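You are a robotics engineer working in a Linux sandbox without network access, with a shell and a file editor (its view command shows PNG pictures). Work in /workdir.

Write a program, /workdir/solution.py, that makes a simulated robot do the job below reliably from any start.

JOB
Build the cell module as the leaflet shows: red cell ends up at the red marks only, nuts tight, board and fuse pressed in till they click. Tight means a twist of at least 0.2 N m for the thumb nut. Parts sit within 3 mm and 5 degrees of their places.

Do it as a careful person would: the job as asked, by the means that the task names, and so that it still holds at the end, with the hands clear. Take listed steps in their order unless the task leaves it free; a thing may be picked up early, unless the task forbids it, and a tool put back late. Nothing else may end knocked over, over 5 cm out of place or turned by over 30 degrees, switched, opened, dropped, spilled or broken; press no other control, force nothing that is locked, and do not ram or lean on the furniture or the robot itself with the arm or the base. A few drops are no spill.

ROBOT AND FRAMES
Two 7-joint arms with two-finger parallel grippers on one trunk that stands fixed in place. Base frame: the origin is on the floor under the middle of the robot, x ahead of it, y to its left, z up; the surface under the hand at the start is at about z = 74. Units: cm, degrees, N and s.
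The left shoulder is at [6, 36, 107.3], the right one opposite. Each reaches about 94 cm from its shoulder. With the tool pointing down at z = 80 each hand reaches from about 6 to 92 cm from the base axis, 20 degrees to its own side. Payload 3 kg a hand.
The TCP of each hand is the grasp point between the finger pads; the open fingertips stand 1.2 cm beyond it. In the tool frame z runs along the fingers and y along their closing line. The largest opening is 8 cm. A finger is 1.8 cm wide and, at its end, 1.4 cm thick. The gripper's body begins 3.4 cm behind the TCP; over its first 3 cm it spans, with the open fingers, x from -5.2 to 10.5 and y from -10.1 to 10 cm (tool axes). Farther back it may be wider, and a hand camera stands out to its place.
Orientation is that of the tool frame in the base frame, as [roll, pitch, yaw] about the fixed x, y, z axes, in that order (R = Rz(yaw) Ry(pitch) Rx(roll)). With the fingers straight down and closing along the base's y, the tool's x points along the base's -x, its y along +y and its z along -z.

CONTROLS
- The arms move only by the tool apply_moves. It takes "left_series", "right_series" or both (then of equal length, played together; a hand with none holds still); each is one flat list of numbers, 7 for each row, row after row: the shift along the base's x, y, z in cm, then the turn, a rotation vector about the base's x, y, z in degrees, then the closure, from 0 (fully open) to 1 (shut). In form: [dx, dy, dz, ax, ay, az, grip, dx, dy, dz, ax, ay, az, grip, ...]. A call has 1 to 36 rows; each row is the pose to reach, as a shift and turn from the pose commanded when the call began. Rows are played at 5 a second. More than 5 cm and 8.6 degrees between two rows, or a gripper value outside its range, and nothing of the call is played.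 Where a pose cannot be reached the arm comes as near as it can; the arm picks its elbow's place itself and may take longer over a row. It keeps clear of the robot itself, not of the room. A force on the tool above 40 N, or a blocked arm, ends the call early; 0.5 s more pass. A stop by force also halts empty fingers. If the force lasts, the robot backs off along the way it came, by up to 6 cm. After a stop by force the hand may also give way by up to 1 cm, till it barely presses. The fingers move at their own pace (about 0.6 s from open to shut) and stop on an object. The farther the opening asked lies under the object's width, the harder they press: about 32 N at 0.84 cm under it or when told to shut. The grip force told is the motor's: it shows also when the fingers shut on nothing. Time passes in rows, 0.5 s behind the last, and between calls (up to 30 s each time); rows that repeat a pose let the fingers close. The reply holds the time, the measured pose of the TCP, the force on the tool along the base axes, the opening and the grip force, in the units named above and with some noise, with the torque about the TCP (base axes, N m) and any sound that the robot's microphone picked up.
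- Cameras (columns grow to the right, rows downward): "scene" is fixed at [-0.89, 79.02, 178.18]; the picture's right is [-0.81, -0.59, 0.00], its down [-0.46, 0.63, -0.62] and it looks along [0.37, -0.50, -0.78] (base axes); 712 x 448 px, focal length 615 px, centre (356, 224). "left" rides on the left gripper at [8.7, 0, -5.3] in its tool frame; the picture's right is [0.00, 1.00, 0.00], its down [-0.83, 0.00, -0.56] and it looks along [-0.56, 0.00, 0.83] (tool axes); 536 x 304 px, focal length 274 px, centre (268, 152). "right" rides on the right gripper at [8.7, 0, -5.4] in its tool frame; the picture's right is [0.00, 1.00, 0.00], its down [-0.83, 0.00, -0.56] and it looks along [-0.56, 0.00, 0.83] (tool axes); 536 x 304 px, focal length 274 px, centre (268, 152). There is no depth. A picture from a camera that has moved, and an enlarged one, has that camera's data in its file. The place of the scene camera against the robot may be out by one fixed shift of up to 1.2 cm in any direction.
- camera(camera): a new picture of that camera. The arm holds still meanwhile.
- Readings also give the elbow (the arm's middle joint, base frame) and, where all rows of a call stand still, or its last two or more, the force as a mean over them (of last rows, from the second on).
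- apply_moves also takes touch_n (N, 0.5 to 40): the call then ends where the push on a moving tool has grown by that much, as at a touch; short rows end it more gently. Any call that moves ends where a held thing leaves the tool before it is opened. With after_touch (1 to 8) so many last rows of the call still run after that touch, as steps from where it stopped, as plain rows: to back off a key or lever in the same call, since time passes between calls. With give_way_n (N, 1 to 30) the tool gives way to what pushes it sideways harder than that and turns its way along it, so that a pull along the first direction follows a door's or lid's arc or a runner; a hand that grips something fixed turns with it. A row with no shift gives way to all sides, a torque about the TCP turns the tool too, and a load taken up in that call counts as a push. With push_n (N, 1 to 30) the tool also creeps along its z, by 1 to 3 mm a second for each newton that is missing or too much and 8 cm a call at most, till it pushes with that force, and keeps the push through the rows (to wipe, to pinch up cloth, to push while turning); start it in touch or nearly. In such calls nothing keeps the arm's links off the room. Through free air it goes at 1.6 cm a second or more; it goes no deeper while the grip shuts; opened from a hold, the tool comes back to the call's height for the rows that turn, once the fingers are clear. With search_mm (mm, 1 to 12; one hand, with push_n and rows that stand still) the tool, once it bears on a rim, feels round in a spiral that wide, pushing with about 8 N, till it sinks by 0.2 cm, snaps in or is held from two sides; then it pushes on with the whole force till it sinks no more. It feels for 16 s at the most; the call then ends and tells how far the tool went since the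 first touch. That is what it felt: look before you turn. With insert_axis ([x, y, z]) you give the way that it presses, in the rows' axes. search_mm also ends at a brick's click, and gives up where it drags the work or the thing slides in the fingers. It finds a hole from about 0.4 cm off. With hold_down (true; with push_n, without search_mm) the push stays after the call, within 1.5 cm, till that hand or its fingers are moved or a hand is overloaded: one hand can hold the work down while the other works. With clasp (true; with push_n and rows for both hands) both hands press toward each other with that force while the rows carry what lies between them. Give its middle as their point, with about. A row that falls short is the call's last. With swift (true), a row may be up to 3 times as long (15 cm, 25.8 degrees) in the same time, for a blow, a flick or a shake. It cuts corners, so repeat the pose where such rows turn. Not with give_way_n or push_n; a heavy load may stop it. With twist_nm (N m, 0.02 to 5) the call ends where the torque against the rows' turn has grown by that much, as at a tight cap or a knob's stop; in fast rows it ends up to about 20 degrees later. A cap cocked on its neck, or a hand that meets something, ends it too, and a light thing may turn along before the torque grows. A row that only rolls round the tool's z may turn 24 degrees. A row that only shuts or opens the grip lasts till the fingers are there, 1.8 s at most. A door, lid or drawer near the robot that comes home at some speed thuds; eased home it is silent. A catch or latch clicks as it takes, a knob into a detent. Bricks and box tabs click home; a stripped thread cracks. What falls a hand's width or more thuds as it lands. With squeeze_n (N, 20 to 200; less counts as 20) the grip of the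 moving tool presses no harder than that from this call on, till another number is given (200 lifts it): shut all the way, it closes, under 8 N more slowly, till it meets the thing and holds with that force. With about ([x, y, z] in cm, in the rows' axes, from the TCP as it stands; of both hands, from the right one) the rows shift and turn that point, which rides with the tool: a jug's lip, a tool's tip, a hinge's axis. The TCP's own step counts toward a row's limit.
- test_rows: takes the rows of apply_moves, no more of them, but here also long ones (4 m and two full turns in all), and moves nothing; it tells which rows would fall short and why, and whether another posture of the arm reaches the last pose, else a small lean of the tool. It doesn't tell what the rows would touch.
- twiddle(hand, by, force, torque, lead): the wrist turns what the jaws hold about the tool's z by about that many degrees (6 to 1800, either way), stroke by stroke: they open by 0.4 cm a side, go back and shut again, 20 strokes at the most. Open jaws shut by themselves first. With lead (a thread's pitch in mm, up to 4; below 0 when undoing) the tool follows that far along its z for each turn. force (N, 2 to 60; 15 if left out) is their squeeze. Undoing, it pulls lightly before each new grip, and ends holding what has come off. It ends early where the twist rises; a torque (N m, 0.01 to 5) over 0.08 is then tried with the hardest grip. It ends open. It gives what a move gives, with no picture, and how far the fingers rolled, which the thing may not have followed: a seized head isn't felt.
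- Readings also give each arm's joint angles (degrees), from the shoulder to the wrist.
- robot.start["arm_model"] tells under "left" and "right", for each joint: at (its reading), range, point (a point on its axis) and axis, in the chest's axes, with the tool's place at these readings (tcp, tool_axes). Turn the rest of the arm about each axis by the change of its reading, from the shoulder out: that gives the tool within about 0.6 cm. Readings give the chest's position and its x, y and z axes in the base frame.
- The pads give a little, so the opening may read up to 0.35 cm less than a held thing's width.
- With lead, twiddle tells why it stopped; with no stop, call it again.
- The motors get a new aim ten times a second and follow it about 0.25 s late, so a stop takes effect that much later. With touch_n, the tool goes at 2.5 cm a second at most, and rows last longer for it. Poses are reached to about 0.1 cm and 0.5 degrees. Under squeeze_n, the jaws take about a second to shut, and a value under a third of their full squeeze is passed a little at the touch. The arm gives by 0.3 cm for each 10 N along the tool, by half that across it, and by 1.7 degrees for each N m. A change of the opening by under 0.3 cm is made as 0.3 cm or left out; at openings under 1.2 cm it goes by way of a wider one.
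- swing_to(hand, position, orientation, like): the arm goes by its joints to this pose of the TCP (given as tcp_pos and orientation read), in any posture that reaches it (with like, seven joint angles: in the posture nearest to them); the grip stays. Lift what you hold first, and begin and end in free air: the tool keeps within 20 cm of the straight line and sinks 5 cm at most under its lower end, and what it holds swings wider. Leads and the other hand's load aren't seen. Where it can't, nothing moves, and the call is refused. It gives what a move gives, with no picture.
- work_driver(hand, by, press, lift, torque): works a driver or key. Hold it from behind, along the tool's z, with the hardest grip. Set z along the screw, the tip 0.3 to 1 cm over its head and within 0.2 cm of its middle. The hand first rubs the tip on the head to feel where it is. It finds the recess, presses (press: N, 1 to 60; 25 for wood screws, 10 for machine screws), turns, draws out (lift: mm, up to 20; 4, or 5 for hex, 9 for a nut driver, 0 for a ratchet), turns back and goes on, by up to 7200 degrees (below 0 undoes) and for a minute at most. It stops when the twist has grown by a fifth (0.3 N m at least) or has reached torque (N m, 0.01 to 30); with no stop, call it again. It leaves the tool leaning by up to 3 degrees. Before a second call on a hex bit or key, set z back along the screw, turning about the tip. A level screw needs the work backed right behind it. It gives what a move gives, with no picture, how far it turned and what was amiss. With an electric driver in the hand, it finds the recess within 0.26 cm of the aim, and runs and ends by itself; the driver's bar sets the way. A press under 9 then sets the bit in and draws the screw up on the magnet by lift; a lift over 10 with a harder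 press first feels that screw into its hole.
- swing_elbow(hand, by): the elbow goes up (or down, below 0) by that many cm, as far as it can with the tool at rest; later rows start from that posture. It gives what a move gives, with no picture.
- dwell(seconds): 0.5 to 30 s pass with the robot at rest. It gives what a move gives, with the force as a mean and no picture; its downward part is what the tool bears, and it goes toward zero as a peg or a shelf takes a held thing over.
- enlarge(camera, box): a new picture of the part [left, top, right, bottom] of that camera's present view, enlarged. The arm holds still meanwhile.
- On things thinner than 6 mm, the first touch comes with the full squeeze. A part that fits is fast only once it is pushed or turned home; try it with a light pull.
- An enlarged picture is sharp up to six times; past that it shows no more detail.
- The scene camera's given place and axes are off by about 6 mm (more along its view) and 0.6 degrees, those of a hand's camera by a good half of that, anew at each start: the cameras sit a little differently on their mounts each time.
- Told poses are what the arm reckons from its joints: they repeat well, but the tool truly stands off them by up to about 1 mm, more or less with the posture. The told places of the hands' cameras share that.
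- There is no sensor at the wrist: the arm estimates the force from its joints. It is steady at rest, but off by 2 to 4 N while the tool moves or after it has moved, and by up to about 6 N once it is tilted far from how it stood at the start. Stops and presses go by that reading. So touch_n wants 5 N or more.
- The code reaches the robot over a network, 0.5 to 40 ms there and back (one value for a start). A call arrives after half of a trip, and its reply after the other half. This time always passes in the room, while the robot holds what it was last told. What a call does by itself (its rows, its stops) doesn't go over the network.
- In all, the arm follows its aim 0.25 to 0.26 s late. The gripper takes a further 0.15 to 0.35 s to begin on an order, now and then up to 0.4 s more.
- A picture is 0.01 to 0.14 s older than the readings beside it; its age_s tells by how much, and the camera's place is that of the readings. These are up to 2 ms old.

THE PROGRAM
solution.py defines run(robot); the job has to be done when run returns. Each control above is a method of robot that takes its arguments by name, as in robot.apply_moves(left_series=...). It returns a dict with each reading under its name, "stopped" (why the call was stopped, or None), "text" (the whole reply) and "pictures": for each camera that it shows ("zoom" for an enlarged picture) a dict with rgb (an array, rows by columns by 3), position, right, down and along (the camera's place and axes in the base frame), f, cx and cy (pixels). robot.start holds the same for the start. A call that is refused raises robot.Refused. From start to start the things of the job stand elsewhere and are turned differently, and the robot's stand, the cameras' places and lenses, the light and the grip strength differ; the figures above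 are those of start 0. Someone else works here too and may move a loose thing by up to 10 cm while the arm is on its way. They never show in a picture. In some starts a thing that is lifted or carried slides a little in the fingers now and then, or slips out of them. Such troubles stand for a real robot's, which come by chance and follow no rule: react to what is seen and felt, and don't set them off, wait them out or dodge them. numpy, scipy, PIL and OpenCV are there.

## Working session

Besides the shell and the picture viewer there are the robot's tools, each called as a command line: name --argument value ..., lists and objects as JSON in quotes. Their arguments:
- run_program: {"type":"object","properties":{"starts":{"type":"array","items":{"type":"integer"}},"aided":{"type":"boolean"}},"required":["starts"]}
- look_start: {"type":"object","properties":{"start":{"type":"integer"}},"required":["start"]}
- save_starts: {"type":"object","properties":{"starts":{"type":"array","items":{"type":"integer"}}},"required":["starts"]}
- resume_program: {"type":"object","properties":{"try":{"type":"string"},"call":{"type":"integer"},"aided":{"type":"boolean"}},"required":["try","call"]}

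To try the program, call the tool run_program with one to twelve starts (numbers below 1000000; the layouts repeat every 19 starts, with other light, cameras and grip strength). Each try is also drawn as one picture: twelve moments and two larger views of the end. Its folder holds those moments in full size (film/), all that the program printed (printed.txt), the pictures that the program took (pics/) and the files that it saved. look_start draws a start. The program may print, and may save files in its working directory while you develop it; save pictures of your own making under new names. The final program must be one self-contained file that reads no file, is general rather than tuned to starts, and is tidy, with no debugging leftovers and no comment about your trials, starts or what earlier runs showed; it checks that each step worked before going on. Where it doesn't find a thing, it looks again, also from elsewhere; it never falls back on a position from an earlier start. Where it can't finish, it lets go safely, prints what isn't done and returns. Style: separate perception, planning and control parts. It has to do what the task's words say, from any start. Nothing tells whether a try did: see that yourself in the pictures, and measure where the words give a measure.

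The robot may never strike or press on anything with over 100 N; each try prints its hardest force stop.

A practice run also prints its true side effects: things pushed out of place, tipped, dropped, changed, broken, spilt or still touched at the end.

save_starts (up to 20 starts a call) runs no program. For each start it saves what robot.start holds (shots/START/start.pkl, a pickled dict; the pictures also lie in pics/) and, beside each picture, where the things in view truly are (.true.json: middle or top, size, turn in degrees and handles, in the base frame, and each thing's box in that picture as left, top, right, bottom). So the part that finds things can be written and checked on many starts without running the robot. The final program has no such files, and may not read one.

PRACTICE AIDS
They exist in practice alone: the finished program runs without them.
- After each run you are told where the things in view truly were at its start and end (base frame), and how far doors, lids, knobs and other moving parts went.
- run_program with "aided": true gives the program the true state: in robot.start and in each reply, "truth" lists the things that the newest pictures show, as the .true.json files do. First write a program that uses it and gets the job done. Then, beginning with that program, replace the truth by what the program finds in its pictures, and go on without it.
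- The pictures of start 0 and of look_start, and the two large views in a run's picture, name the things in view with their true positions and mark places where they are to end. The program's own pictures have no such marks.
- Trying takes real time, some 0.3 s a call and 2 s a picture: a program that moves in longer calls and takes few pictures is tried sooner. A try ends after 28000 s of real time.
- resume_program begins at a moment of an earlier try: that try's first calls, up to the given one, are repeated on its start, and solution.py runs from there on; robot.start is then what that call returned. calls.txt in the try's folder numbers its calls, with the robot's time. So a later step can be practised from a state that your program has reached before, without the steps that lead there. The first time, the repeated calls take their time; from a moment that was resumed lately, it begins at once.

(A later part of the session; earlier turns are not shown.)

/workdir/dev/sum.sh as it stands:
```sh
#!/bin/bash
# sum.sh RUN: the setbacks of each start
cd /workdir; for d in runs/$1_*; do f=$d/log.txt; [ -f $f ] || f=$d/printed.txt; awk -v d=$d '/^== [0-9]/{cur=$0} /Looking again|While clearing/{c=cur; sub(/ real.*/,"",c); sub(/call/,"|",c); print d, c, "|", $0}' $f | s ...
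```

run_program --starts '[91,92,93,94,95,96,97,98,99,100,101,107]' --aided true

```text
start 91: the program ran to its end; ended at 1886 s after 1013 calls; force stops 0; side effects: none; picture: runs/084_start91/film.png
truly, at the start (base frame, cm): battery base middle [52.0, -6.9, 79.4], turned -93.0 degrees; battery cell middle [49.2, 35.6, 77.5], turned -125.0 degrees; battery cell middle [43.8, 18.2, 77.9], turned 137.0 degrees; battery cell middle [58.8, 18.1, 77.9], turned -176.0 degrees; battery cell middle [48.8, 22.2, 77.9], turned -129.0 degrees; battery cell middle [42.7, 36.7, 77.5], turned 174.0 degrees; battery cell middle [53.7, 14.2, 77.9], turned -35.0 degrees; battery cell middle [48.4, 7.7, 75.4], turned 1.0 degrees; battery cell middle [68.4, 25.6, 77.5], turned 126.0 degrees; battery cell middle [43.7, 14.2, 77.9], turned 106.0 degrees; battery cell middle [65.4, 20.3, 77.5], turned 166.0 degrees; battery cell middle [48.8, 18.2, 77.9], turned -160.0 degrees; battery cell middle [34.5, 15.9, 77.5], turned 146.0 degrees; battery cell middle [53.8, 26.2, 77.9], turned -66.0 degrees; long contact strip middle [37.2, -27.3, 74.7], turned 81.0 degrees; short contact strip middle [45.2, -35.2, 74.7], turned -82.0 degrees
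truly, at the end (base frame, cm): battery base middle [52.0, -6.9, 79.4], turned -94.0 degrees; battery cell middle [50.3, -4.4, 78.2], turned -174.0 degrees; battery cell middle [50.1, -6.8, 78.2], turned 118.0 degrees; battery cell middle [49.6, -14.3, 78.2], turned 150.0 degrees; battery cell middle [50.5, 0.7, 78.2], turned 141.0 degrees; battery cell middle [49.9, -9.3, 78.2], turned 149.0 degrees; battery cell middle [49.8, -11.8, 78.2], turned 87.0 degrees; battery cell middle [54.5, 0.4, 78.2], turned 171.0 degrees; battery cell middle [50.4, -1.9, 78.2], turned -175.0 degrees; long contact strip middle [50.1, -6.8, 81.8], turned -94.0 degrees; short contact strip middle [54.0, -5.8, 81.8], turned -94.0 degrees; clamp bar middle [52.0, -6.9, 83.6], turned -94.0 degrees; thumb nut middle [52.7, 3.2, 84.1], turned -174.0 degrees; thumb nut middle [51.4, -17.1, 84.1], turned 41.0 degrees; protection board middle [52.2, -4.9, 84.4], turned -93.0 degrees; fuse middle [51.8, -12.5, 85.1], turned -93.0 degrees
END call 1013 real 1840 recoveries 4 []

start 92: the program ran to its end; ended at 1920 s after 1081 calls; force stops 0; side effects: none; picture: runs/084_start92/film.png
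truly, at the start (base frame, cm): battery base middle [66.4, -16.7, 79.4], turned -87.0 degrees; battery cell middle [62.5, 14.0, 77.9], turned 90.0 degrees; battery cell middle [52.5, 10.0, 77.9], turned 137.0 degrees; battery cell middle [67.5, 10.0, 77.9], turned -176.0 degrees; battery cell middle [57.5, 14.0, 77.9], turned -129.0 degrees; battery cell middle [52.9, 25.4, 77.5], turned 99.0 degrees; battery cell middle [62.5, 6.0, 77.9], turned -35.0 degrees; battery cell middle [61.1, -0.2, 77.5], turned -100.0 degrees; battery cell middle [67.5, 18.0, 77.9], turned 59.0 degrees; battery cell middle [52.5, 6.0, 77.9], turned 106.0 degrees; battery cell middle [68.1, 0.5, 77.5], turned 157.0 degrees; battery cell middle [57.5, 10.0, 77.9], turned -160.0 degrees; battery cell middle [43.4, 3.1, 77.5], turned 102.0 degrees; battery cell middle [62.5, 18.0, 77.9], turned -66.0 degrees; long contact strip middle [44.4, -34.1, 74.7], turned -73.0 degrees; short contact strip middle [51.2, -54.9, 74.7], turned 110.0 degrees
truly, at the end (base frame, cm): battery base middle [66.0, -17.0, 79.4], turned -89.0 degrees; battery cell middle [64.0, -9.6, 78.2], turned 76.0 degrees; battery cell middle [64.1, -12.1, 78.2], turned 107.0 degrees; battery cell middle [67.9, -9.6, 78.2], turned 48.0 degrees; battery cell middle [64.1, -17.0, 78.2], turned -50.0 degrees; battery cell middle [64.2, -24.5, 78.2], turned -129.0 degrees; battery cell middle [64.2, -22.0, 78.2], turned 77.0 degrees; battery cell middle [64.1, -14.6, 78.2], turned 162.0 degrees; battery cell middle [68.1, -21.9, 78.2], turned 171.0 degrees; battery cell middle [64.1, -19.5, 78.2], turned 78.0 degrees; long contact strip middle [64.1, -17.1, 81.8], turned -89.0 degrees; short contact strip middle [68.0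, -15.8, 81.8], turned 91.0 degrees; clamp bar middle [66.1, -17.0, 83.6], turned -89.0 degrees; thumb nut middle [65.9, -6.8, 84.1], turned 100.0 degrees; thumb nut middle [66.2, -27.2, 84.1], turned 146.0 degrees; protection board middle [66.1, -15.0, 84.4], turned -89.0 degrees
END call 1081 real 1772 recoveries 6 []

start 93: the program ran to its end; ended at 1732 s after 891 calls; force stops 0; side effects: none; picture: runs/084_start93/film.png
truly, at the start (base frame, cm): battery base middle [55.5, 0.9, 79.4], turned -89.0 degrees; battery cell middle [52.5, 29.0, 77.9], turned 90.0 degrees; battery cell middle [42.5, 25.0, 77.9], turned 137.0 degrees; battery cell middle [57.5, 25.0, 77.9], turned -176.0 degrees; battery cell middle [47.5, 29.0, 77.9], turned -129.0 degrees; battery cell middle [42.5, 33.0, 77.9], turned -82.0 degrees; battery cell middle [52.5, 21.0, 77.9], turned -35.0 degrees; battery cell middle [47.5, 21.0, 77.9], turned 12.0 degrees; battery cell middle [52.3, 39.2, 77.5], turned 83.0 degrees; battery cell middle [42.5, 21.0, 77.9], turned 106.0 degrees; battery cell middle [61.5, 14.3, 75.0], turned -168.0 degrees; battery cell middle [47.5, 25.0, 77.9], turned -160.0 degrees; battery cell middle [36.9, 36.9, 77.5], turned 64.0 degrees; battery cell middle [52.5, 33.0, 77.9], turned -66.0 degrees; long contact strip middle [34.0, -14.8, 74.7], turned -95.0 degrees; short contact strip middle [44.4, -22.1, 74.7], turned -80.0 degrees
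truly, at the end (base frame, cm): battery base middle [55.5, 1.0, 79.4], turned -89.0 degrees; battery cell middle [53.6, -1.6, 78.2], turned 61.0 degrees; battery cell middle [53.7, -6.5, 78.2], turned 155.0 degrees; battery cell middle [53.6, 5.9, 78.2], turned -50.0 degrees; battery cell middle [53.6, 3.5, 78.2], turned -2.0 degrees; battery cell middle [53.5, 8.4, 78.2], turned 54.0 degrees; battery cell middle [53.6, 1.0, 78.2], turned 91.0 degrees; battery cell middle [57.4, 8.4, 78.2], turned -134.0 degrees; battery cell middle [53.7, -4.0, 78.2], turned 170.0 degrees; long contact strip middle [53.6, 1.0, 81.8], turned -90.0 degrees; short contact strip middle [57.5, 2.2, 81.8], turned -90.0 degrees; clamp bar middle [55.6, 1.0, 83.6], turned -89.0 degrees; thumb nut middle [55.6, -9.2, 84.1], turned -150.0 degrees; thumb nut middle [55.4, 11.2, 84.1], turned -39.0 degrees; protection board middle [55.6, 3.0, 84.4], turned -90.0 degrees; fuse middle [55.8, -4.6, 85.1], turned 90.0 degrees
END call 891 real 1811 recoveries 1 []

start 94: the program ran to its end; ended at 1496 s after 823 calls; force stops 0; side effects: none; picture: runs/084_start94/film.png
truly, at the start (base frame, cm): battery base middle [63.2, -8.8, 79.4], turned -85.0 degrees; battery cell middle [64.3, 18.8, 77.9], turned 91.0 degrees; battery cell middle [54.3, 14.7, 77.9], turned 138.0 degrees; battery cell middle [69.3, 14.9, 77.9], turned -175.0 degrees; battery cell middle [59.3, 18.8, 77.9], turned -128.0 degrees; battery cell middle [46.6, 20.5, 77.5], turned 85.0 degrees; battery cell middle [64.4, 10.8, 77.9], turned -34.0 degrees; battery cell middle [59.1, 4.3, 75.5], turned 176.0 degrees; battery cell middle [82.7, 25.0, 77.5], turned 118.0 degrees; battery cell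 middle [54.4, 10.7, 77.9], turned 107.0 degrees; battery cell middle [78.7, 16.0, 77.5], turned -112.0 degrees; battery cell middle [59.3, 14.8, 77.9], turned -159.0 degrees; battery cell middle [54.3, 18.7, 77.9], turned -112.0 degrees; battery cell middle [64.2, 22.8, 77.9], turned -65.0 degrees; long contact strip middle [49.0, -30.6, 74.7], turned -173.0 degrees; short contact strip middle [47.5, -42.8, 74.7], turned 92.0 degrees
truly, at the end (base frame, cm): battery base middle [63.2, -8.8, 79.4], turned -85.0 degrees; battery cell middle [61.4, -11.4, 78.2], turned 65.0 degrees; battery cell middle [60.8, -4.0, 78.2], turned 127.0 degrees; battery cell middle [61.9, -16.4, 78.2], turned 159.0 degrees; battery cell middle [64.7, -3.7, 78.2], turned -139.0 degrees; battery cell middle [61.0, -6.4, 78.2], turned 74.0 degrees; battery cell middle [64.5, -1.2, 78.2], turned -14.0 degrees; battery cell middle [61.2, -9.0, 78.2], turned 96.0 degrees; battery cell middle [61.6, -13.9, 78.2], turned 175.0 degrees; battery cell middle [60.6, -1.5, 78.2], turned -122.0 degrees; long contact strip middle [61.2, -8.9, 81.8], turned -85.0 degrees; short contact strip middle [65.0, -7.4, 81.8], turned 95.0 degrees; clamp bar middle [63.2, -8.7, 83.6], turned -85.0 degrees; thumb nut middle [64.0, -18.9, 84.1], turned 147.0 degrees; thumb nut middle [62.3, 1.4, 84.1], turned 13.0 degrees; protection board middle [63.1, -6.7, 84.4], turned -86.0 degrees
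END call 823 real 1363 recoveries 0 []

start 95: the program ran to its end; ended at 2510 s after 1273 calls; force stops 0; side effects: none; picture: runs/084_start95/film.png
truly, at the start (base frame, cm): battery base middle [49.6, 2.6, 79.4], turned -89.0 degrees; battery cell middle [46.5, 31.2, 77.9], turned 103.0 degrees; battery cell middle [37.7, 25.0, 77.9], turned 150.0 degrees; battery cell middle [52.3, 28.4, 77.9], turned -163.0 degrees; battery cell middle [41.7, 30.0, 77.9], turned -116.0 degrees; battery cell middle [30.2, 31.5, 77.5], turned -127.0 degrees; battery cell middle [48.3, 23.4, 77.9], turned -22.0 degrees; battery cell middle [36.3, 12.3, 77.5], turned -6.0 degrees; battery cell middle [50.5, 36.2, 77.9], turned 72.0 degrees; battery cell middle [38.6, 21.1, 77.9], turned 119.0 degrees; battery cell middle [54.9, 17.2, 75.0], turned -169.0 degrees; battery cell middle [42.6, 26.1, 77.9], turned -147.0 degrees; battery cell middle [36.8, 28.9, 77.9], turned -100.0 degrees; battery cell middle [45.6, 35.1, 77.9], turned -53.0 degrees; long contact strip middle [30.3, -1.7, 74.7], turned -97.0 degrees; short contact strip middle [34.2, -21.5, 74.7], turned -88.0 degrees
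truly, at the end (base frame, cm): battery base middle [49.6, 2.6, 79.4], turned -90.0 degrees; battery cell middle [47.7, 10.0, 78.2], turned 96.0 degrees; battery cell middle [47.6, -4.8, 78.2], turned 167.0 degrees; battery cell middle [47.7, -2.3, 78.2], turned -146.0 degrees; battery cell middle [47.7, 7.6, 78.2], turned -39.0 degrees; battery cell middle [47.7, 0.2, 78.2], turned -7.0 degrees; battery cell middle [47.7, 5.2, 78.2], turned 21.0 degrees; battery cell middle [51.6, 10.0, 78.2], turned -16.0 degrees; battery cell middle [47.7, 2.6, 78.2], turned -98.0 degrees; long contact strip middle [47.7, 2.6, 81.9], turned -90.0 degrees; short contact strip middle [51.6, 3.9, 81.8], turned -91.0 degrees; clamp bar middle [49.7, 2.7, 83.6], turned -90.0 degrees; thumb nut middle [49.6, -7.6, 84.1], turned 156.0 degrees; thumb nut middle [49.6, 12.8, 84.2], turned 160.0 degrees; protection board middle [49.7, 4.7, 84.4], turned -90.0 degrees; fuse middle [49.7, -2.9, 85.1], turned -90.0 degrees
END call 1273 real 2550 recoveries 8 []

start 96: the program ran to its end; ended at 1567 s after 849 calls; force stops 0; side effects: none; picture: runs/084_start96/film.png
truly, at the start (base frame, cm): battery base middle [54.0, 0.0, 79.4], turned 91.0 degrees; battery cell middle [57.5, 29.0, 77.9], turned 90.0 degrees; battery cell middle [47.5, 25.0, 77.9], turned 137.0 degrees; battery cell middle [62.5, 25.0, 77.9], turned -176.0 degrees; battery cell middle [52.5, 29.0, 77.9], turned -129.0 degrees; battery cell middle [59.1, 43.3, 77.5], turned -158.0 degrees; battery cell middle [57.5, 21.0, 77.9], turned -35.0 degrees; battery cell middle [52.5, 21.0, 77.9], turned 12.0 degrees; battery cell middle [53.5, 43.3, 77.5], turned -65.0 degrees; battery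 cell middle [47.5, 21.0, 77.9], turned 106.0 degrees; battery cell middle [75.6, 25.3, 77.5], turned 111.0 degrees; battery cell middle [52.5, 25.0, 77.9], turned -160.0 degrees; battery cell middle [39.1, 20.3, 77.5], turned 106.0 degrees; battery cell middle [57.5, 33.0, 77.9], turned -66.0 degrees; long contact strip middle [42.2, -10.5, 74.7], turned -109.0 degrees; short contact strip middle [48.1, -30.3, 74.7], turned 67.0 degrees
truly, at the end (base frame, cm): battery base middle [53.7, -0.2, 79.4], turned 93.0 degrees; battery cell middle [52.1, -5.3, 78.2], turned 106.0 degrees; battery cell middle [51.8, -0.3, 78.2], turned -156.0 degrees; battery cell middle [52.2, -7.7, 78.2], turned 160.0 degrees; battery cell middle [55.4, 4.8, 78.2], turned -47.0 degrees; battery cell middle [55.2, 7.4, 78.2], turned -107.0 degrees; battery cell middle [51.7, 2.2, 78.2], turned 79.0 degrees; battery cell middle [52.0, -2.7, 78.2], turned 94.0 degrees; battery cell middle [51.6, 4.6, 78.2], turned -93.0 degrees; long contact strip middle [55.6, -0.1, 81.9], turned 93.0 degrees; short contact strip middle [51.9, -1.5, 81.8], turned 93.0 degrees; clamp bar middle [53.7, -0.3, 83.6], turned 93.0 degrees; thumb nut middle [53.2, 10.0, 84.1], turned 47.0 degrees; thumb nut middle [54.3, -10.4, 84.1], turned -153.0 degrees; protection board middle [53.8, -2.3, 84.4], turned 93.0 degrees; fuse middle [53.4, 5.3, 85.1], turned 93.0 degrees
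END call 849 real 1491 recoveries 0 []

start 97: the program ran to its end; ended at 2017 s after 1099 calls; force stops 0; side effects: none; picture: runs/084_start97/film.png
truly, at the start (base frame, cm): battery base middle [51.4, -8.0, 79.4], turned -101.0 degrees; battery cell middle [41.4, 29.4, 77.5], turned -93.0 degrees; battery cell middle [42.5, 15.0, 77.9], turned 137.0 degrees; battery cell middle [64.1, 13.7, 75.0], turned -93.0 degrees; battery cell middle [47.5, 19.0, 77.9], turned -129.0 degrees; battery cell middle [35.9, 18.7, 77.5], turned -23.0 degrees; battery cell middle [52.5, 11.0, 77.9], turned -35.0 degrees; battery cell middle [47.5, 11.0, 77.9], turned 12.0 degrees; battery cell middle [69.0, 15.6, 77.5], turned 140.0 degrees; battery cell middle [42.5, 11.0, 77.9], turned 106.0 degrees; battery cell middle [63.9, 19.2, 77.5], turned -60.0 degrees; battery cell middle [47.5, 15.0, 77.9], turned -160.0 degrees; battery cell middle [42.5, 19.0, 77.9], turned -113.0 degrees; battery cell middle [52.5, 23.0, 77.9], turned -66.0 degrees; long contact strip middle [38.8, -32.7, 74.7], turned 76.0 degrees; short contact strip middle [45.7, -37.0, 74.7], turned 91.0 degrees
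truly, at the end (base frame, cm): battery base middle [51.4, -8.0, 79.4], turned -102.0 degrees; battery cell middle [53.8, -6.0, 78.2], turned 165.0 degrees; battery cell middle [49.5, -7.6, 78.2], turned 126.0 degrees; battery cell middle [54.9, -1.2, 78.2], turned -90.0 degrees; battery cell middle [52.2, -13.3, 78.2], turned -156.0 degrees; battery cell middle [51.0, -0.3, 78.2], turned -39.0 degrees; battery cell middle [50.5, -2.8, 78.2], turned -47.0 degrees; battery cell middle [48.0, -14.9, 78.2], turned -15.0 degrees; battery cell middle [52.8, -10.8, 78.2], turned 71.0 degrees; battery cell middle [48.5, -12.4, 78.2], turned 94.0 degrees; battery cell middle [50.0, -5.2, 78.2], turned -86.0 degrees; battery cell middle [54.4, -3.5, 78.2], turned -172.0 degrees; battery cell middle [49.0, -10.0, 78.2], turned -119.0 degrees; battery cell middle [53.3, -8.4, 78.2], turned -93.0 degrees; long contact strip middle [49.5, -7.6, 81.9], turned -102.0 degrees; short contact strip middle [53.6, -7.2, 81.8], turned 78.0 degrees
END call 1099 real 2029 recoveries 3 []

start 98: the program ran to its end; ended at 1593 s after 863 calls; force stops 0; side effects: none; picture: runs/084_start98/film.png
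truly, at the start (base frame, cm): battery base middle [50.6, -13.8, 79.4], turned 83.0 degrees; battery cell middle [47.5, 14.0, 77.9], turned 90.0 degrees; battery cell middle [37.5, 10.0, 77.9], turned 137.0 degrees; battery cell middle [59.9, 12.2, 75.0], turned 92.0 degrees; battery cell middle [42.5, 14.0, 77.9], turned -129.0 degrees; battery cell middle [31.2, 19.1, 77.5], turned -4.0 degrees; battery cell middle [47.5, 6.0, 77.9], turned -35.0 degrees; battery cell middle [42.5, 6.0, 77.9], turned 12.0 degrees; battery cell middle [42.5, 27.0, 77.5], turned -7.0 degrees; battery cell middle [37.5, 6.0, 77.9], turned 106.0 degrees; battery cell middle [51.1, 1.1, 77.5], turned -9.0 degrees; battery cell middle [42.5, 10.0, 77.9], turned -160.0 degrees; battery cell middle [37.5, 14.0, 77.9], turned -113.0 degrees; battery cell middle [47.5, 18.0, 77.9], turned -66.0 degrees; long contact strip middle [34.6, -24.9, 74.7], turned -122.0 degrees; short contact strip middle [33.6, -44.4, 74.7], turned -105.0 degrees
truly, at the end (base frame, cm): battery base middle [50.6, -14.0, 79.4], turned 83.0 degrees; battery cell middle [49.0, -11.2, 78.2], turned 56.0 degrees; battery cell middle [48.0, -18.6, 78.2], turned -151.0 degrees; battery cell middle [48.4, -16.1, 78.2], turned -41.0 degrees; battery cell middle [47.8, -21.1, 78.2], turned -44.0 degrees; battery cell middle [51.9, -19.2, 78.2], turned 99.0 degrees; battery cell middle [51.6, -21.6, 78.2], turned 13.0 degrees; battery cell middle [49.3, -8.8, 78.2], turned -167.0 degrees; battery cell middle [48.7, -13.7, 78.2], turned -88.0 degrees; long contact strip middle [52.5, -14.2, 81.8], turned 83.0 degrees; short contact strip middle [48.5, -14.9, 81.8], turned -97.0 degrees; clamp bar middle [50.5,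 -14.0, 83.6], turned 83.0 degrees; thumb nut middle [49.3, -24.1, 84.1], turned 174.0 degrees; thumb nut middle [51.9, -3.8, 84.1], turned -174.0 degrees; protection board middle [50.3, -16.0, 84.4], turned 83.0 degrees; fuse middle [51.3, -8.5, 85.1], turned 83.0 degrees
END call 863 real 1512 recoveries 0 []

start 99: the program ran to its end; ended at 1414 s after 824 calls; force stops 0; side effects: none; picture: runs/084_start99/film.png
truly, at the start (base frame, cm): battery base middle [65.0, -2.4, 79.4], turned -86.0 degrees; battery cell middle [58.2, 27.6, 77.9], turned 97.0 degrees; battery cell middle [48.8, 22.3, 77.9], turned 144.0 degrees; battery cell middle [63.7, 24.2, 77.9], turned -169.0 degrees; battery cell middle [53.2, 26.9, 77.9], turned -122.0 degrees; battery cell middle [47.8, 30.3, 77.9], turned -75.0 degrees; battery cell middle [59.2, 19.6, 77.9], turned -28.0 degrees; battery cell middle [51.4, 9.8, 77.5], turned 142.0 degrees; battery cell middle [77.1, 31.4, 77.5], turned -56.0 degrees; battery cell middle [49.3, 18.4, 77.9], turned 113.0 degrees; battery cell middle [64.2, 20.2, 77.9], turned 160.0 degrees; battery cell middle [53.7, 23.0, 77.9], turned -153.0 degrees; battery cell middle [48.3, 26.3, 77.9], turned -106.0 degrees; battery cell middle [57.7, 31.5, 77.9], turned -59.0 degrees; long contact strip middle [43.9, -15.6, 74.7], turned -92.0 degrees; short contact strip middle [54.0, -27.7, 74.7], turned 109.0 degrees
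truly, at the end (base frame, cm): battery base middle [64.9, -2.4, 79.4], turned -86.0 degrees; battery cell middle [63.2, -5.0, 78.2], turned 71.0 degrees; battery cell middle [62.6, 2.4, 78.2], turned 130.0 degrees; battery cell middle [66.4, 5.1, 78.2], turned 60.0 degrees; battery cell middle [67.3, -7.2, 78.2], turned -144.0 degrees; battery cell middle [62.8, -0.1, 78.2], turned -101.0 degrees; battery cell middle [66.5, 2.7, 78.2], turned -29.0 degrees; battery cell middle [63.6, -9.9, 78.2], turned 117.0 degrees; battery cell middle [62.5, 4.8, 78.2], turned -77.0 degrees; battery cell middle [62.9, -2.5, 78.2], turned 103.0 degrees; battery cell middle [66.7, 0.3, 78.2], turned 136.0 degrees; battery cell middle [63.3, -7.5, 78.2], turned -179.0 degrees; battery cell middle [67.0, -4.7, 78.2], turned -132.0 degrees; battery cell middle [66.9, -2.3, 78.2], turned -79.0 degrees; long contact strip middle [43.9, -15.6, 74.7], turned -92.0 degrees; short contact strip middle [57.2, -25.9, 74.7], turned 89.0 degrees
END call 824 real 1506 recoveries 10 ['blue strip']

start 100: the program ran to its end; ended at 1538 s after 854 calls; force stops 0; side effects: none; picture: runs/084_start100/film.png
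truly, at the start (base frame, cm): battery base middle [64.6, 0.7, 79.4], turned -94.0 degrees; battery cell middle [61.7, 28.4, 77.9], turned 94.0 degrees; battery cell middle [52.1, 23.7, 77.9], turned 141.0 degrees; battery cell middle [67.0, 24.8, 77.9], turned -172.0 degrees; battery cell middle [56.8, 28.0, 77.9], turned -125.0 degrees; battery cell middle [51.8, 38.4, 77.5], turned 172.0 degrees; battery cell middle [62.4, 20.4, 77.9], turned -31.0 degrees; battery cell middle [57.4, 20.1, 77.9], turned 16.0 degrees; battery cell middle [60.0, 41.5, 77.5], turned -128.0 degrees; battery cell middle [52.4, 19.7, 77.9], turned 110.0 degrees; battery cell middle [67.3, 20.8, 77.9], turned 157.0 degrees; battery cell middle [57.1, 24.0, 77.9], turned -156.0 degrees; battery cell middle [47.4, 38.9, 77.5], turned -84.0 degrees; battery cell middle [61.4, 32.4, 77.9], turned -62.0 degrees; long contact strip middle [46.0, -27.3, 74.7], turned 89.0 degrees; short contact strip middle [52.5, -31.5, 74.7], turned -99.0 degrees
truly, at the end (base frame, cm): battery base middle [64.5, 0.6, 79.4], turned -94.0 degrees; battery cell middle [67.1, 7.9, 78.2], turned 90.0 degrees; battery cell middle [62.0, -6.6, 78.2], turned 155.0 degrees; battery cell middle [63.0, 5.7, 78.2], turned -144.0 degrees; battery cell middle [62.8, 3.2, 78.2], turned 138.0 degrees; battery cell middle [62.3, -4.2, 78.2], turned -50.0 degrees; battery cell middle [63.2, 8.1, 78.2], turned 12.0 degrees; battery cell middle [62.4, -1.7, 78.2], turned 139.0 degrees; battery cell middle [62.6, 0.7, 78.2], turned -174.0 degrees; long contact strip middle [62.6, 0.7, 81.9], turned -94.0 degrees; short contact strip middle [66.6, 1.7, 81.8], turned -94.0 degrees; clamp bar middle [64.6, 0.7, 83.6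], turned -94.0 degrees; thumb nut middle [63.8, -9.6, 84.1], turned -86.0 degrees; thumb nut middle [65.3, 10.8, 84.1], turned -35.0 degrees; protection board middle [64.7, 2.7, 84.4], turned -94.0 degrees; fuse middle [64.3, -4.9, 85.1], turned -95.0 degrees
END call 854 real 1543 recoveries 0 []

start 101: the program ran to its end; ended at 1606 s after 833 calls; force stops 0; side effects: none; picture: runs/084_start101/film.png
truly, at the start (base frame, cm): battery base middle [55.1, -6.0, 79.4], turned 6.0 degrees; battery cell middle [62.5, 29.0, 77.9], turned 90.0 degrees; battery cell middle [52.5, 25.0, 77.9], turned 137.0 degrees; battery cell middle [67.5, 25.0, 77.9], turned -176.0 degrees; battery cell middle [57.5, 29.0, 77.9], turned -129.0 degrees; battery cell middle [54.8, 39.5, 77.5], turned 161.0 degrees; battery cell middle [62.5, 21.0, 77.9], turned -35.0 degrees; battery cell middle [57.5, 21.0, 77.9], turned 12.0 degrees; battery cell middle [73.9, 35.5, 77.5], turned -115.0 degrees; battery cell middle [52.5, 21.0, 77.9], turned 106.0 degrees; battery cell middle [64.7, 7.2, 77.5], turned -76.0 degrees; battery cell middle [57.5, 25.0, 77.9], turned -160.0 degrees; battery cell middle [44.6, 23.1, 77.5], turned 163.0 degrees; battery cell middle [62.5, 33.0, 77.9], turned -66.0 degrees; long contact strip middle [49.7, -23.2, 74.7], turned -106.0 degrees; short contact strip middle [62.0, -42.0, 74.7], turned -3.0 degrees
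truly, at the end (base frame, cm): battery base middle [55.0, -6.1, 79.4], turned 6.0 degrees; battery cell middle [47.4, -4.9, 78.2], turned 66.0 degrees; battery cell middle [57.2, -3.9, 78.2], turned 175.0 degrees; battery cell middle [49.9, -4.7, 78.2], turned -168.0 degrees; battery cell middle [47.8, -8.8, 78.2], turned 92.0 degrees; battery cell middle [60.1, -7.5, 78.2], turned -45.0 degrees; battery cell middle [62.5, -7.3, 78.2], turned -28.0 degrees; battery cell middle [52.4, -4.4, 78.2], turned -169.0 degrees; battery cell middle [57.6, -7.8, 78.2], turned -100.0 degrees; battery cell middle [59.7, -3.7, 78.2], turned 161.0 degrees; battery cell middle [54.8, -4.2, 78.2], turned -121.0 degrees; long contact strip middle [55.2, -8.0, 81.9], turned 6.0 degrees; short contact strip middle [53.6, -4.3, 81.8], turned 5.0 degrees; clamp bar middle [55.0, -6.1, 83.6], turned 6.0 degrees; thumb nut middle [65.2, -5.1, 84.1], turned -10.0 degrees; thumb nut middle [44.9, -7.1, 84.2], turned 41.0 degrees
END call 833 real 1488 recoveries 1 []

start 107: the program ran to its end; ended at 1622 s after 892 calls; force stops 0; side effects: none; picture: runs/084_start107/film.png
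truly, at the start (base frame, cm): battery base middle [64.8, -13.6, 79.4], turned -95.0 degrees; battery cell middle [63.3, 14.4, 77.9], turned 87.0 degrees; battery cell middle [53.1, 10.9, 77.9], turned 134.0 degrees; battery cell middle [68.1, 10.2, 77.9], turned -179.0 degrees; battery cell middle [58.3, 14.6, 77.9], turned -132.0 degrees; battery cell middle [52.6, 26.7, 77.5], turned -144.0 degrees; battery cell middle [62.9, 6.4, 77.9], turned -38.0 degrees; battery cell middle [57.9, 6.6, 77.9], turned 9.0 degrees; battery cell middle [73.0, 26.4, 77.5], turned -113.0 degrees; battery cell middle [53.0, 6.9, 77.9], turned 103.0 degrees; battery cell middle [69.8, 0.1, 75.5], turned -150.0 degrees; battery cell middle [58.1, 10.6, 77.9], turned -163.0 degrees; battery cell middle [48.3, 19.5, 77.5], turned -33.0 degrees; battery cell middle [63.5, 18.4, 77.9], turned -69.0 degrees; long contact strip middle [45.2, -42.6, 74.7], turned -81.0 degrees; short contact strip middle [46.3, -24.8, 74.7], turned 134.0 degrees
truly, at the end (base frame, cm): battery base middle [64.9, -13.6, 79.4], turned -95.0 degrees; battery cell middle [63.6, -6.0, 78.2], turned 67.0 degrees; battery cell middle [62.7, -15.8, 78.2], turned 161.0 degrees; battery cell middle [63.3, -8.5, 78.2], turned -151.0 degrees; battery cell middle [62.5, -18.3, 78.2], turned -58.0 degrees; battery cell middle [62.3, -20.8, 78.2], turned -11.0 degrees; battery cell middle [62.9, -13.4, 78.2], turned 98.0 degrees; battery cell middle [63.2, -11.0, 78.2], turned -53.0 degrees; long contact strip middle [63.0, -13.4, 81.8], turned -95.0 degrees; short contact strip middle [66.9, -12.5, 81.8], turned 85.0 degrees; clamp bar middle [65.0, -13.5, 83.6], turned -95.0 degrees; thumb nut middle [65.7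, -3.4, 84.1], turned -68.0 degrees; thumb nut middle [64.0, -23.7, 84.1], turned -130.0 degrees; protection board middle [65.1, -11.5, 84.4], turned -95.0 degrees; fuse middle [64.6, -19.1, 85.0], turned -96.0 degrees; fuse block middle [70.0, -49.0, 74.8], turned -90.0 degrees
END call 892 real 1482 recoveries 1 []
```

```bash
cd /workdir; dev/sum.sh 084; grep -n "== 13" runs/084_start99/log.txt | head -3; awk '/== 12/{p=1} p' runs/084_start99/log.txt | cut -c1-260 | head -120
```

```text
101 == 15 clamp bar | 446 | the clamp bar. 
107 == 17 second nut | 602 | the nut. 
91 == 2 cell 5 of the long row | 109 | the cell, which slipped out of the fingers. 
91 == 6 cell 1 of the long row | 246 | the cell, which slipped out of the fingers. 
91 == 10 cell 3 of the short row | 385 | the cell, which slipped out of the fingers. x2
92 == 2 cell 5 of the long row | 107 | the cell, which slipped out of the fingers. 
92 == 8 cell 5 of the short row | 295 | the cell, which slipped out of the fingers. 
92 == 10 cell 3 of the short row | 404 | the cell, which slipped out of the fingers. 
92 == 17 second nut | 709 | the seat of the second nut. 
92 == 17 second nut | 769 | the nut. 
92 == 18 board | 937 | the room round the board. 
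93 == 19 fuse | 781 | strange 5.3 a thing that was moved. 
95 == 1 cell 6 of the long row | 86 | the cell, which slipped out of the fingers. x2
95 == 4 cell 3 of the long row | 240 | the cell, which slipped out of the fingers. x2
95 == 9 cell 4 of the short row | 440 | the cell, which slipped out of the fingers. 
95 == 12 cell 1 of the short row | 679 | the cell, which slipped out of the fingers. 
95 == 17 second nut | 941 | the nut, which slipped out of the fingers. 
95 == 18 board | 1132 | strange 2.3 a thing that was moved. 
97 == 0 cell 7 of the long row | 59 | the cell, which slipped out of the fingers. 
97 == 6 cell 1 of the long row | 242 | the cell, which slipped out of the fingers. 
97 == 10 cell 3 of the short row | 426 | the cell, which slipped out of the fingers. 
99 == 0 cell 7 of the long row | 60 | the cell, which slipped out of the fingers. 
99 == 6 cell 1 of the long row | 249 | the cell, which slipped out of the fingers. 
99 == 12 cell 1 of the short row | 460 | strange 4.1 a thing that was moved. 
99 == 13 blue strip | 539 | the short strip, which slipped out of the fingers. 
99 == 13 blue strip | 583 | the short strip. x2
99 == 13 blue strip | 676 | a way to take the short strip. x4
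99 == 13 blue strip | 811 | the room round the short strip. 
149:== 13  blue strip call 539 real 1090
158:== 13  blue strip call 583 real 1134
166:== 13  blue strip call 626 real 1198
== 12  cell 1 of the short row call 433 real 892
  strange 0.0  [63]  look cell 3 share 0.86 [-0.07  0.15  0.04] [54.99 -0.67 75.06] 90 [0.62]
  gripped left 1.99 [ 0.   0.  -2.2] 2 [ 2.1  0.  -0.   0.  -0.   0.   0.   1. ] [ 0.01 -0.04  0.03]
  [64]  hold 0.90 [ 0.    0.   -0.04] [-0.   -0.72 -0.01]
  strange 0.0  put down False 0.14513795050271483
== 12  cell 1 of the short row call 460 real 972
  strange 4.1Looking again for a thing that was moved.
== recover 1 call 464
   shares [0.95 0.83 0.77 0.76 0.79 0.96 0.8  0.7 ]
   loose [('clamp bar', 62.0, -27.8, 74.0, 0), ('long strip', 44.0, -15.8, 74.0, 0), ('short strip', 54.1, -28.0, 74.0, 0), ('cell', 68.2, 40.7, 75.1, 91), ('board', 75.8, -27.8, 74.0, 0), ('fuse', 69.2, -43.0, 74.8, 99), ('nut', 50.3, -11.6, 74.0, 0), ('nut',
== 12  cell 1 of the short row call 488 real 1035
  strange 0.0  [65]  look cell 3 share 0.76 [-0.16  0.02 -0.05] [68.06 40.71 75.02] 90 [0.62]
  gripped left 2.02 [0.  0.  1.2] 2 [ 2.1  0.  48.   0.   0.   0.   0.   0.5] [ 0.09 -0.04  0.01]
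  [66]  hold 1.00 [ 0.05 -0.02  0.02] [ 0.11  0.6  -0.09]
  strange 0.0  put down False 0.015550289401033979
== 12  cell 1 of the short row call 514 real 1066
  strange 0.0  [67]  look cell 1 share 0.94 [ 0.04 -0.02 -0.01] [69.04 40.64 77.48] 0 [0.42]
  gripped left 2.03 [0.  0.  3.4] None [  2.1 -60.    0.    0.    0.    0.    0.    0. ] [ 0.01 -0.07 -0.04]
  [68]  place base 1 0.92 [-0.18 -0.12 -0.    0.   -0.    0.2 ]
  [69]  hold 0.75 [-0.01  0.02 -0.01] [-0.15 -0.26  0.  ]
  [70]  place base 1 0.89 [-0.04  0.05  0.01  0.    0.   -0.09]
   call 536 apply_moves STOP stopped in row 8 (left hand): touch | sound None
  seat True 0.04 [1.0, -0.5, -1.4] [ 0.01 -0.03]
  [71]  inspect 1 0.70 cell [-0.03  0.07  0.02 -0.27  0.01 -0.03]
== 13  blue strip call 539 real 1090
  strange 0.0  [72]  look short strip 1 share 0.56 [-0.14  0.2   0.01] [ 53.96 -27.79  73.99] 0 [0.68]
  gripped right 2.65 [0.  0.  1.9] 0 [2.8 0.  0.  0.  0.  0.  0.  0. ] [ 0.04  0.02 -0.02]
   call 555 apply_moves STOP stopped in row 5 (right hand): the held thing left the tool; the commanded pose is now the measured one | sound None
Looking again for the short strip, which slipped out of the fingers.
== recover 1 call 556
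   shares [0.93 0.82 0.51 0.79 0.92 0.76 0.7 ]
   astray short strip [(False, array([ 58.5, -26.2,  75. ]), 147, 3941, np.float64(0.91)), (False, array([ 58.5, -26.3,  74.9]), 143, 4009, np.float64(0.92)), (True, array([ 57.9, -26.2,  74. ]), 0, 2897, np.float64(0.51))]
   loose [('clamp bar', 62.1, -27.8, 74.0, 0), ('long strip', 44.0, -15.8, 74.0, 0), ('board', 75.7, -27.8, 74.0, 0), ('fuse', 69.2, -43.0, 74.6, 91), ('nut', 50.2, -11.6, 74.0, 0), ('nut', 49.0, -0.5, 74.0, 0), ('short strip', 58.5, -26.3, 76.1, 143)]
== 13  blue strip call 583 real 1134
  strange 0.0  [73]  look short strip 3 share 0.53 [-0.07  0.19  0.04] [ 58.39 -26.07  76.16] 141 [0.78]
  gripped right 0.0 [0.  0.  0.7] 1 [ 2.8 90.   0.   0.   0.  -0.2  0.8  2.4] [ 0.01 -0.05  0.12]
Looking again for the short strip.
== recover 2 call 599
   shares [0.82 0.82 0.84 0.94 0.82 0.74]
   astray short strip [(False, array([ 56.5, -26.1,  74.8]), 116, 3881, np.float64(0.85)), (False, array([ 57.9, -26.1,  75.7]), 154, 3769, np.float64(0.54))]
   loose [('clamp bar', 62.2, -27.8, 74.0, 0), ('long strip', 44.0, -15.8, 74.0, 0), ('board', 75.8, -27.8, 74.0, 0), ('fuse', 69.2, -43.0, 74.6, 95), ('nut', 50.2, -11.6, 74.0, 0), ('nut', 49.0, -0.5, 74.0, 0), ('short strip', 56.5, -26.1, 75.8, 116)]
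== 13  blue strip call 626 real 1198
  strange 0.0  [74]  look short strip 3 share 0.43 [-0.09 -1.45  0.37] [ 56.37 -27.6   76.19] 118 [0.77]
  gripped right 0.0 [ 5.6 -0.8  0.7] 2 [ 1.4 90.  -0.   4.2 -0.   0.1  0.8  5.2] [ 0.02 -0.06  0.02]
Looking again for the short strip.
== recover 3 call 642
   shares [0.96 0.96 0.44 0.78 0.95 0.77 0.74]
   astray short strip [(False, array([ 56.5, -26.2,  74.6]), 106, 2522, np.float64(0.8)), (False, array([ 56.4, -25.8,  76.7]), 103, 2681, np.float64(0.77)), (True, array([ 57.4, -26.2,  74. ]), 0, 2424, np.float64(0.44))]
   loose [('clamp bar', 62.2, -27.8, 74.0, 0), ('long strip', 44.0, -15.8, 74.0, 0), ('board', 75.8, -27.8, 74.0, 0), ('fuse', 69.2, -43.0, 74.8, 98), ('nut', 50.3, -11.6, 74.0, 0), ('nut', 49.0, -0.5, 74.0, 0), ('short strip', 56.4, -25.8, 76.9, 103)]
== 13  blue strip call 666 real 1268
  strange 0.0  [75]  look short strip 3 share 0.47 [-0.13 -1.12 -0.98] [ 56.25 -26.94  75.93] 133 [0.92]
== 13  blue strip call 676 real 1296
Looking again for a way to take the short strip.
== recover 4 call 676
   shares [0.95 0.86 0.37 0.8  0.97 0.73 0.7 ]
   astray short strip [(False, array([ 56.4, -26.3,  74.9]), 124, 3577, np.float64(0.65)), (False, array([ 57.2, -26.2,  75.2]), 142, 3665, np.float64(0.64)), (True, array([ 57.4, -26.2,  74. ]), 0, 2801, np.float64(0.37))]
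   loose [('clamp bar', 62.2, -27.7, 74.0, 0), ('long strip', 44.1, -15.8, 74.0, 0), ('board', 75.7, -27.7, 74.0, 0), ('fuse', 69.2, -42.9, 74.8, 99), ('nut', 50.3, -11.6, 74.0, 0), ('nut', 49.0, -0.5, 74.0, 0), ('short strip', 57.2, -26.2, 76.2, 142)]
== 13  blue strip call 703 real 1335
Looking again for a way to take the short strip.
== recover 5 call 703
   shares [0.8  0.82 0.85 0.93 0.78 0.71]
   astray short strip [(False, array([ 57.5, -26.2,  75. ]), 164, 4111, np.float64(0.55)), (False, array([ 57.7, -26.2,  74.4]), 142, 3681, np.float64(0.92))]
   loose [('clamp bar', 62.2, -27.8, 74.0, 0), ('long strip', 44.1, -15.8, 74.0, 0), ('board', 75.8, -27.8, 74.1, 0), ('fuse', 69.2, -42.9, 74.8, 100), ('nut', 50.2, -11.7, 74.0, 0), ('nut', 49.0, -0.6, 74.0, 0), ('short strip', 57.5, -26.2, 75.6, 164)]
== 13  blue strip call 730 real 1372
  strange 0.0  [76]  look short strip 3 share 0.45 [0.4  0.33 0.25] [ 57.93 -25.89  75.88] 134 [0.8]
== 13  blue strip call 740 real 1389
Looking again for a way to take the short strip.
== recover 6 call 740
   shares [0.96 0.96 0.43 0.77 0.95 0.78 0.68]
   astray short strip [(False, array([ 56.4, -25.8,  76.5]), 104, 2697, np.float64(0.79)), (False, array([ 56.4, -25.9,  76.2]), 104, 2740, np.float64(0.8)), (True, array([ 57.4, -26.2,  74. ]), 0, 2472, np.float64(0.43))]
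   loose [('clamp bar', 62.2, -27.8, 74.0, 0), ('long strip', 44.0, -15.8, 74.0, 0), ('board', 75.8, -27.8, 74.0, 0), ('fuse', 69.2, -43.0, 74.7, 97), ('nut', 50.3, -11.6, 74.0, 0), ('nut', 49.0, -0.5, 74.0, 0), ('short strip', 56.4, -25.9, 76.8, 104)]
== 13  blue strip call 764 real 1419
  strange 0.0  [77]  look short strip 3 share 0.48 [-0.13 -0.92 -0.86] [ 56.27 -26.8   75.95] 132 [0.91]
== 13  blue strip call 774 real 1442
Looking again for a way to take the short strip.
== recover 7 call 774
   shares [0.95 0.83 0.39 0.8  0.95 0.79 0.68]
   astray short strip [(False, array([ 58. , -26.1,  75. ]), 146, 3603, np.float64(0.69)), (False, array([ 56.5, -26.1,  74.9]), 103, 2851, np.float64(0.65)), (True, array([ 57.4, -26.2,  74. ]), 0, 2700, np.float64(0.39))]
   loose [('clamp bar', 62.2, -27.7, 74.0, 1), ('long strip', 44.0, -15.8, 74.0, 0), ('board', 75.8, -27.7, 74.0, 0), ('fuse', 69.2, -43.0, 74.8, 99), ('nut', 50.2, -11.6, 74.0, 0), ('nut', 49.0, -0.5, 74.0, 0), ('short strip', 58.0, -26.1, 76.2, 146)]
== 13  blue strip call 801 real 1475
  strange 0.0  [78]  look short strip 3 share 0.45 [-0.42  0.09 -0.5 ] [ 57.62 -26.03  75.71] 162 [0.48]
== 13  blue strip call 811 real 1492
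   call 816 apply_moves STOP stopped in row 7 (right hand): touch | sound None
Looking again for the room round the short strip.
```

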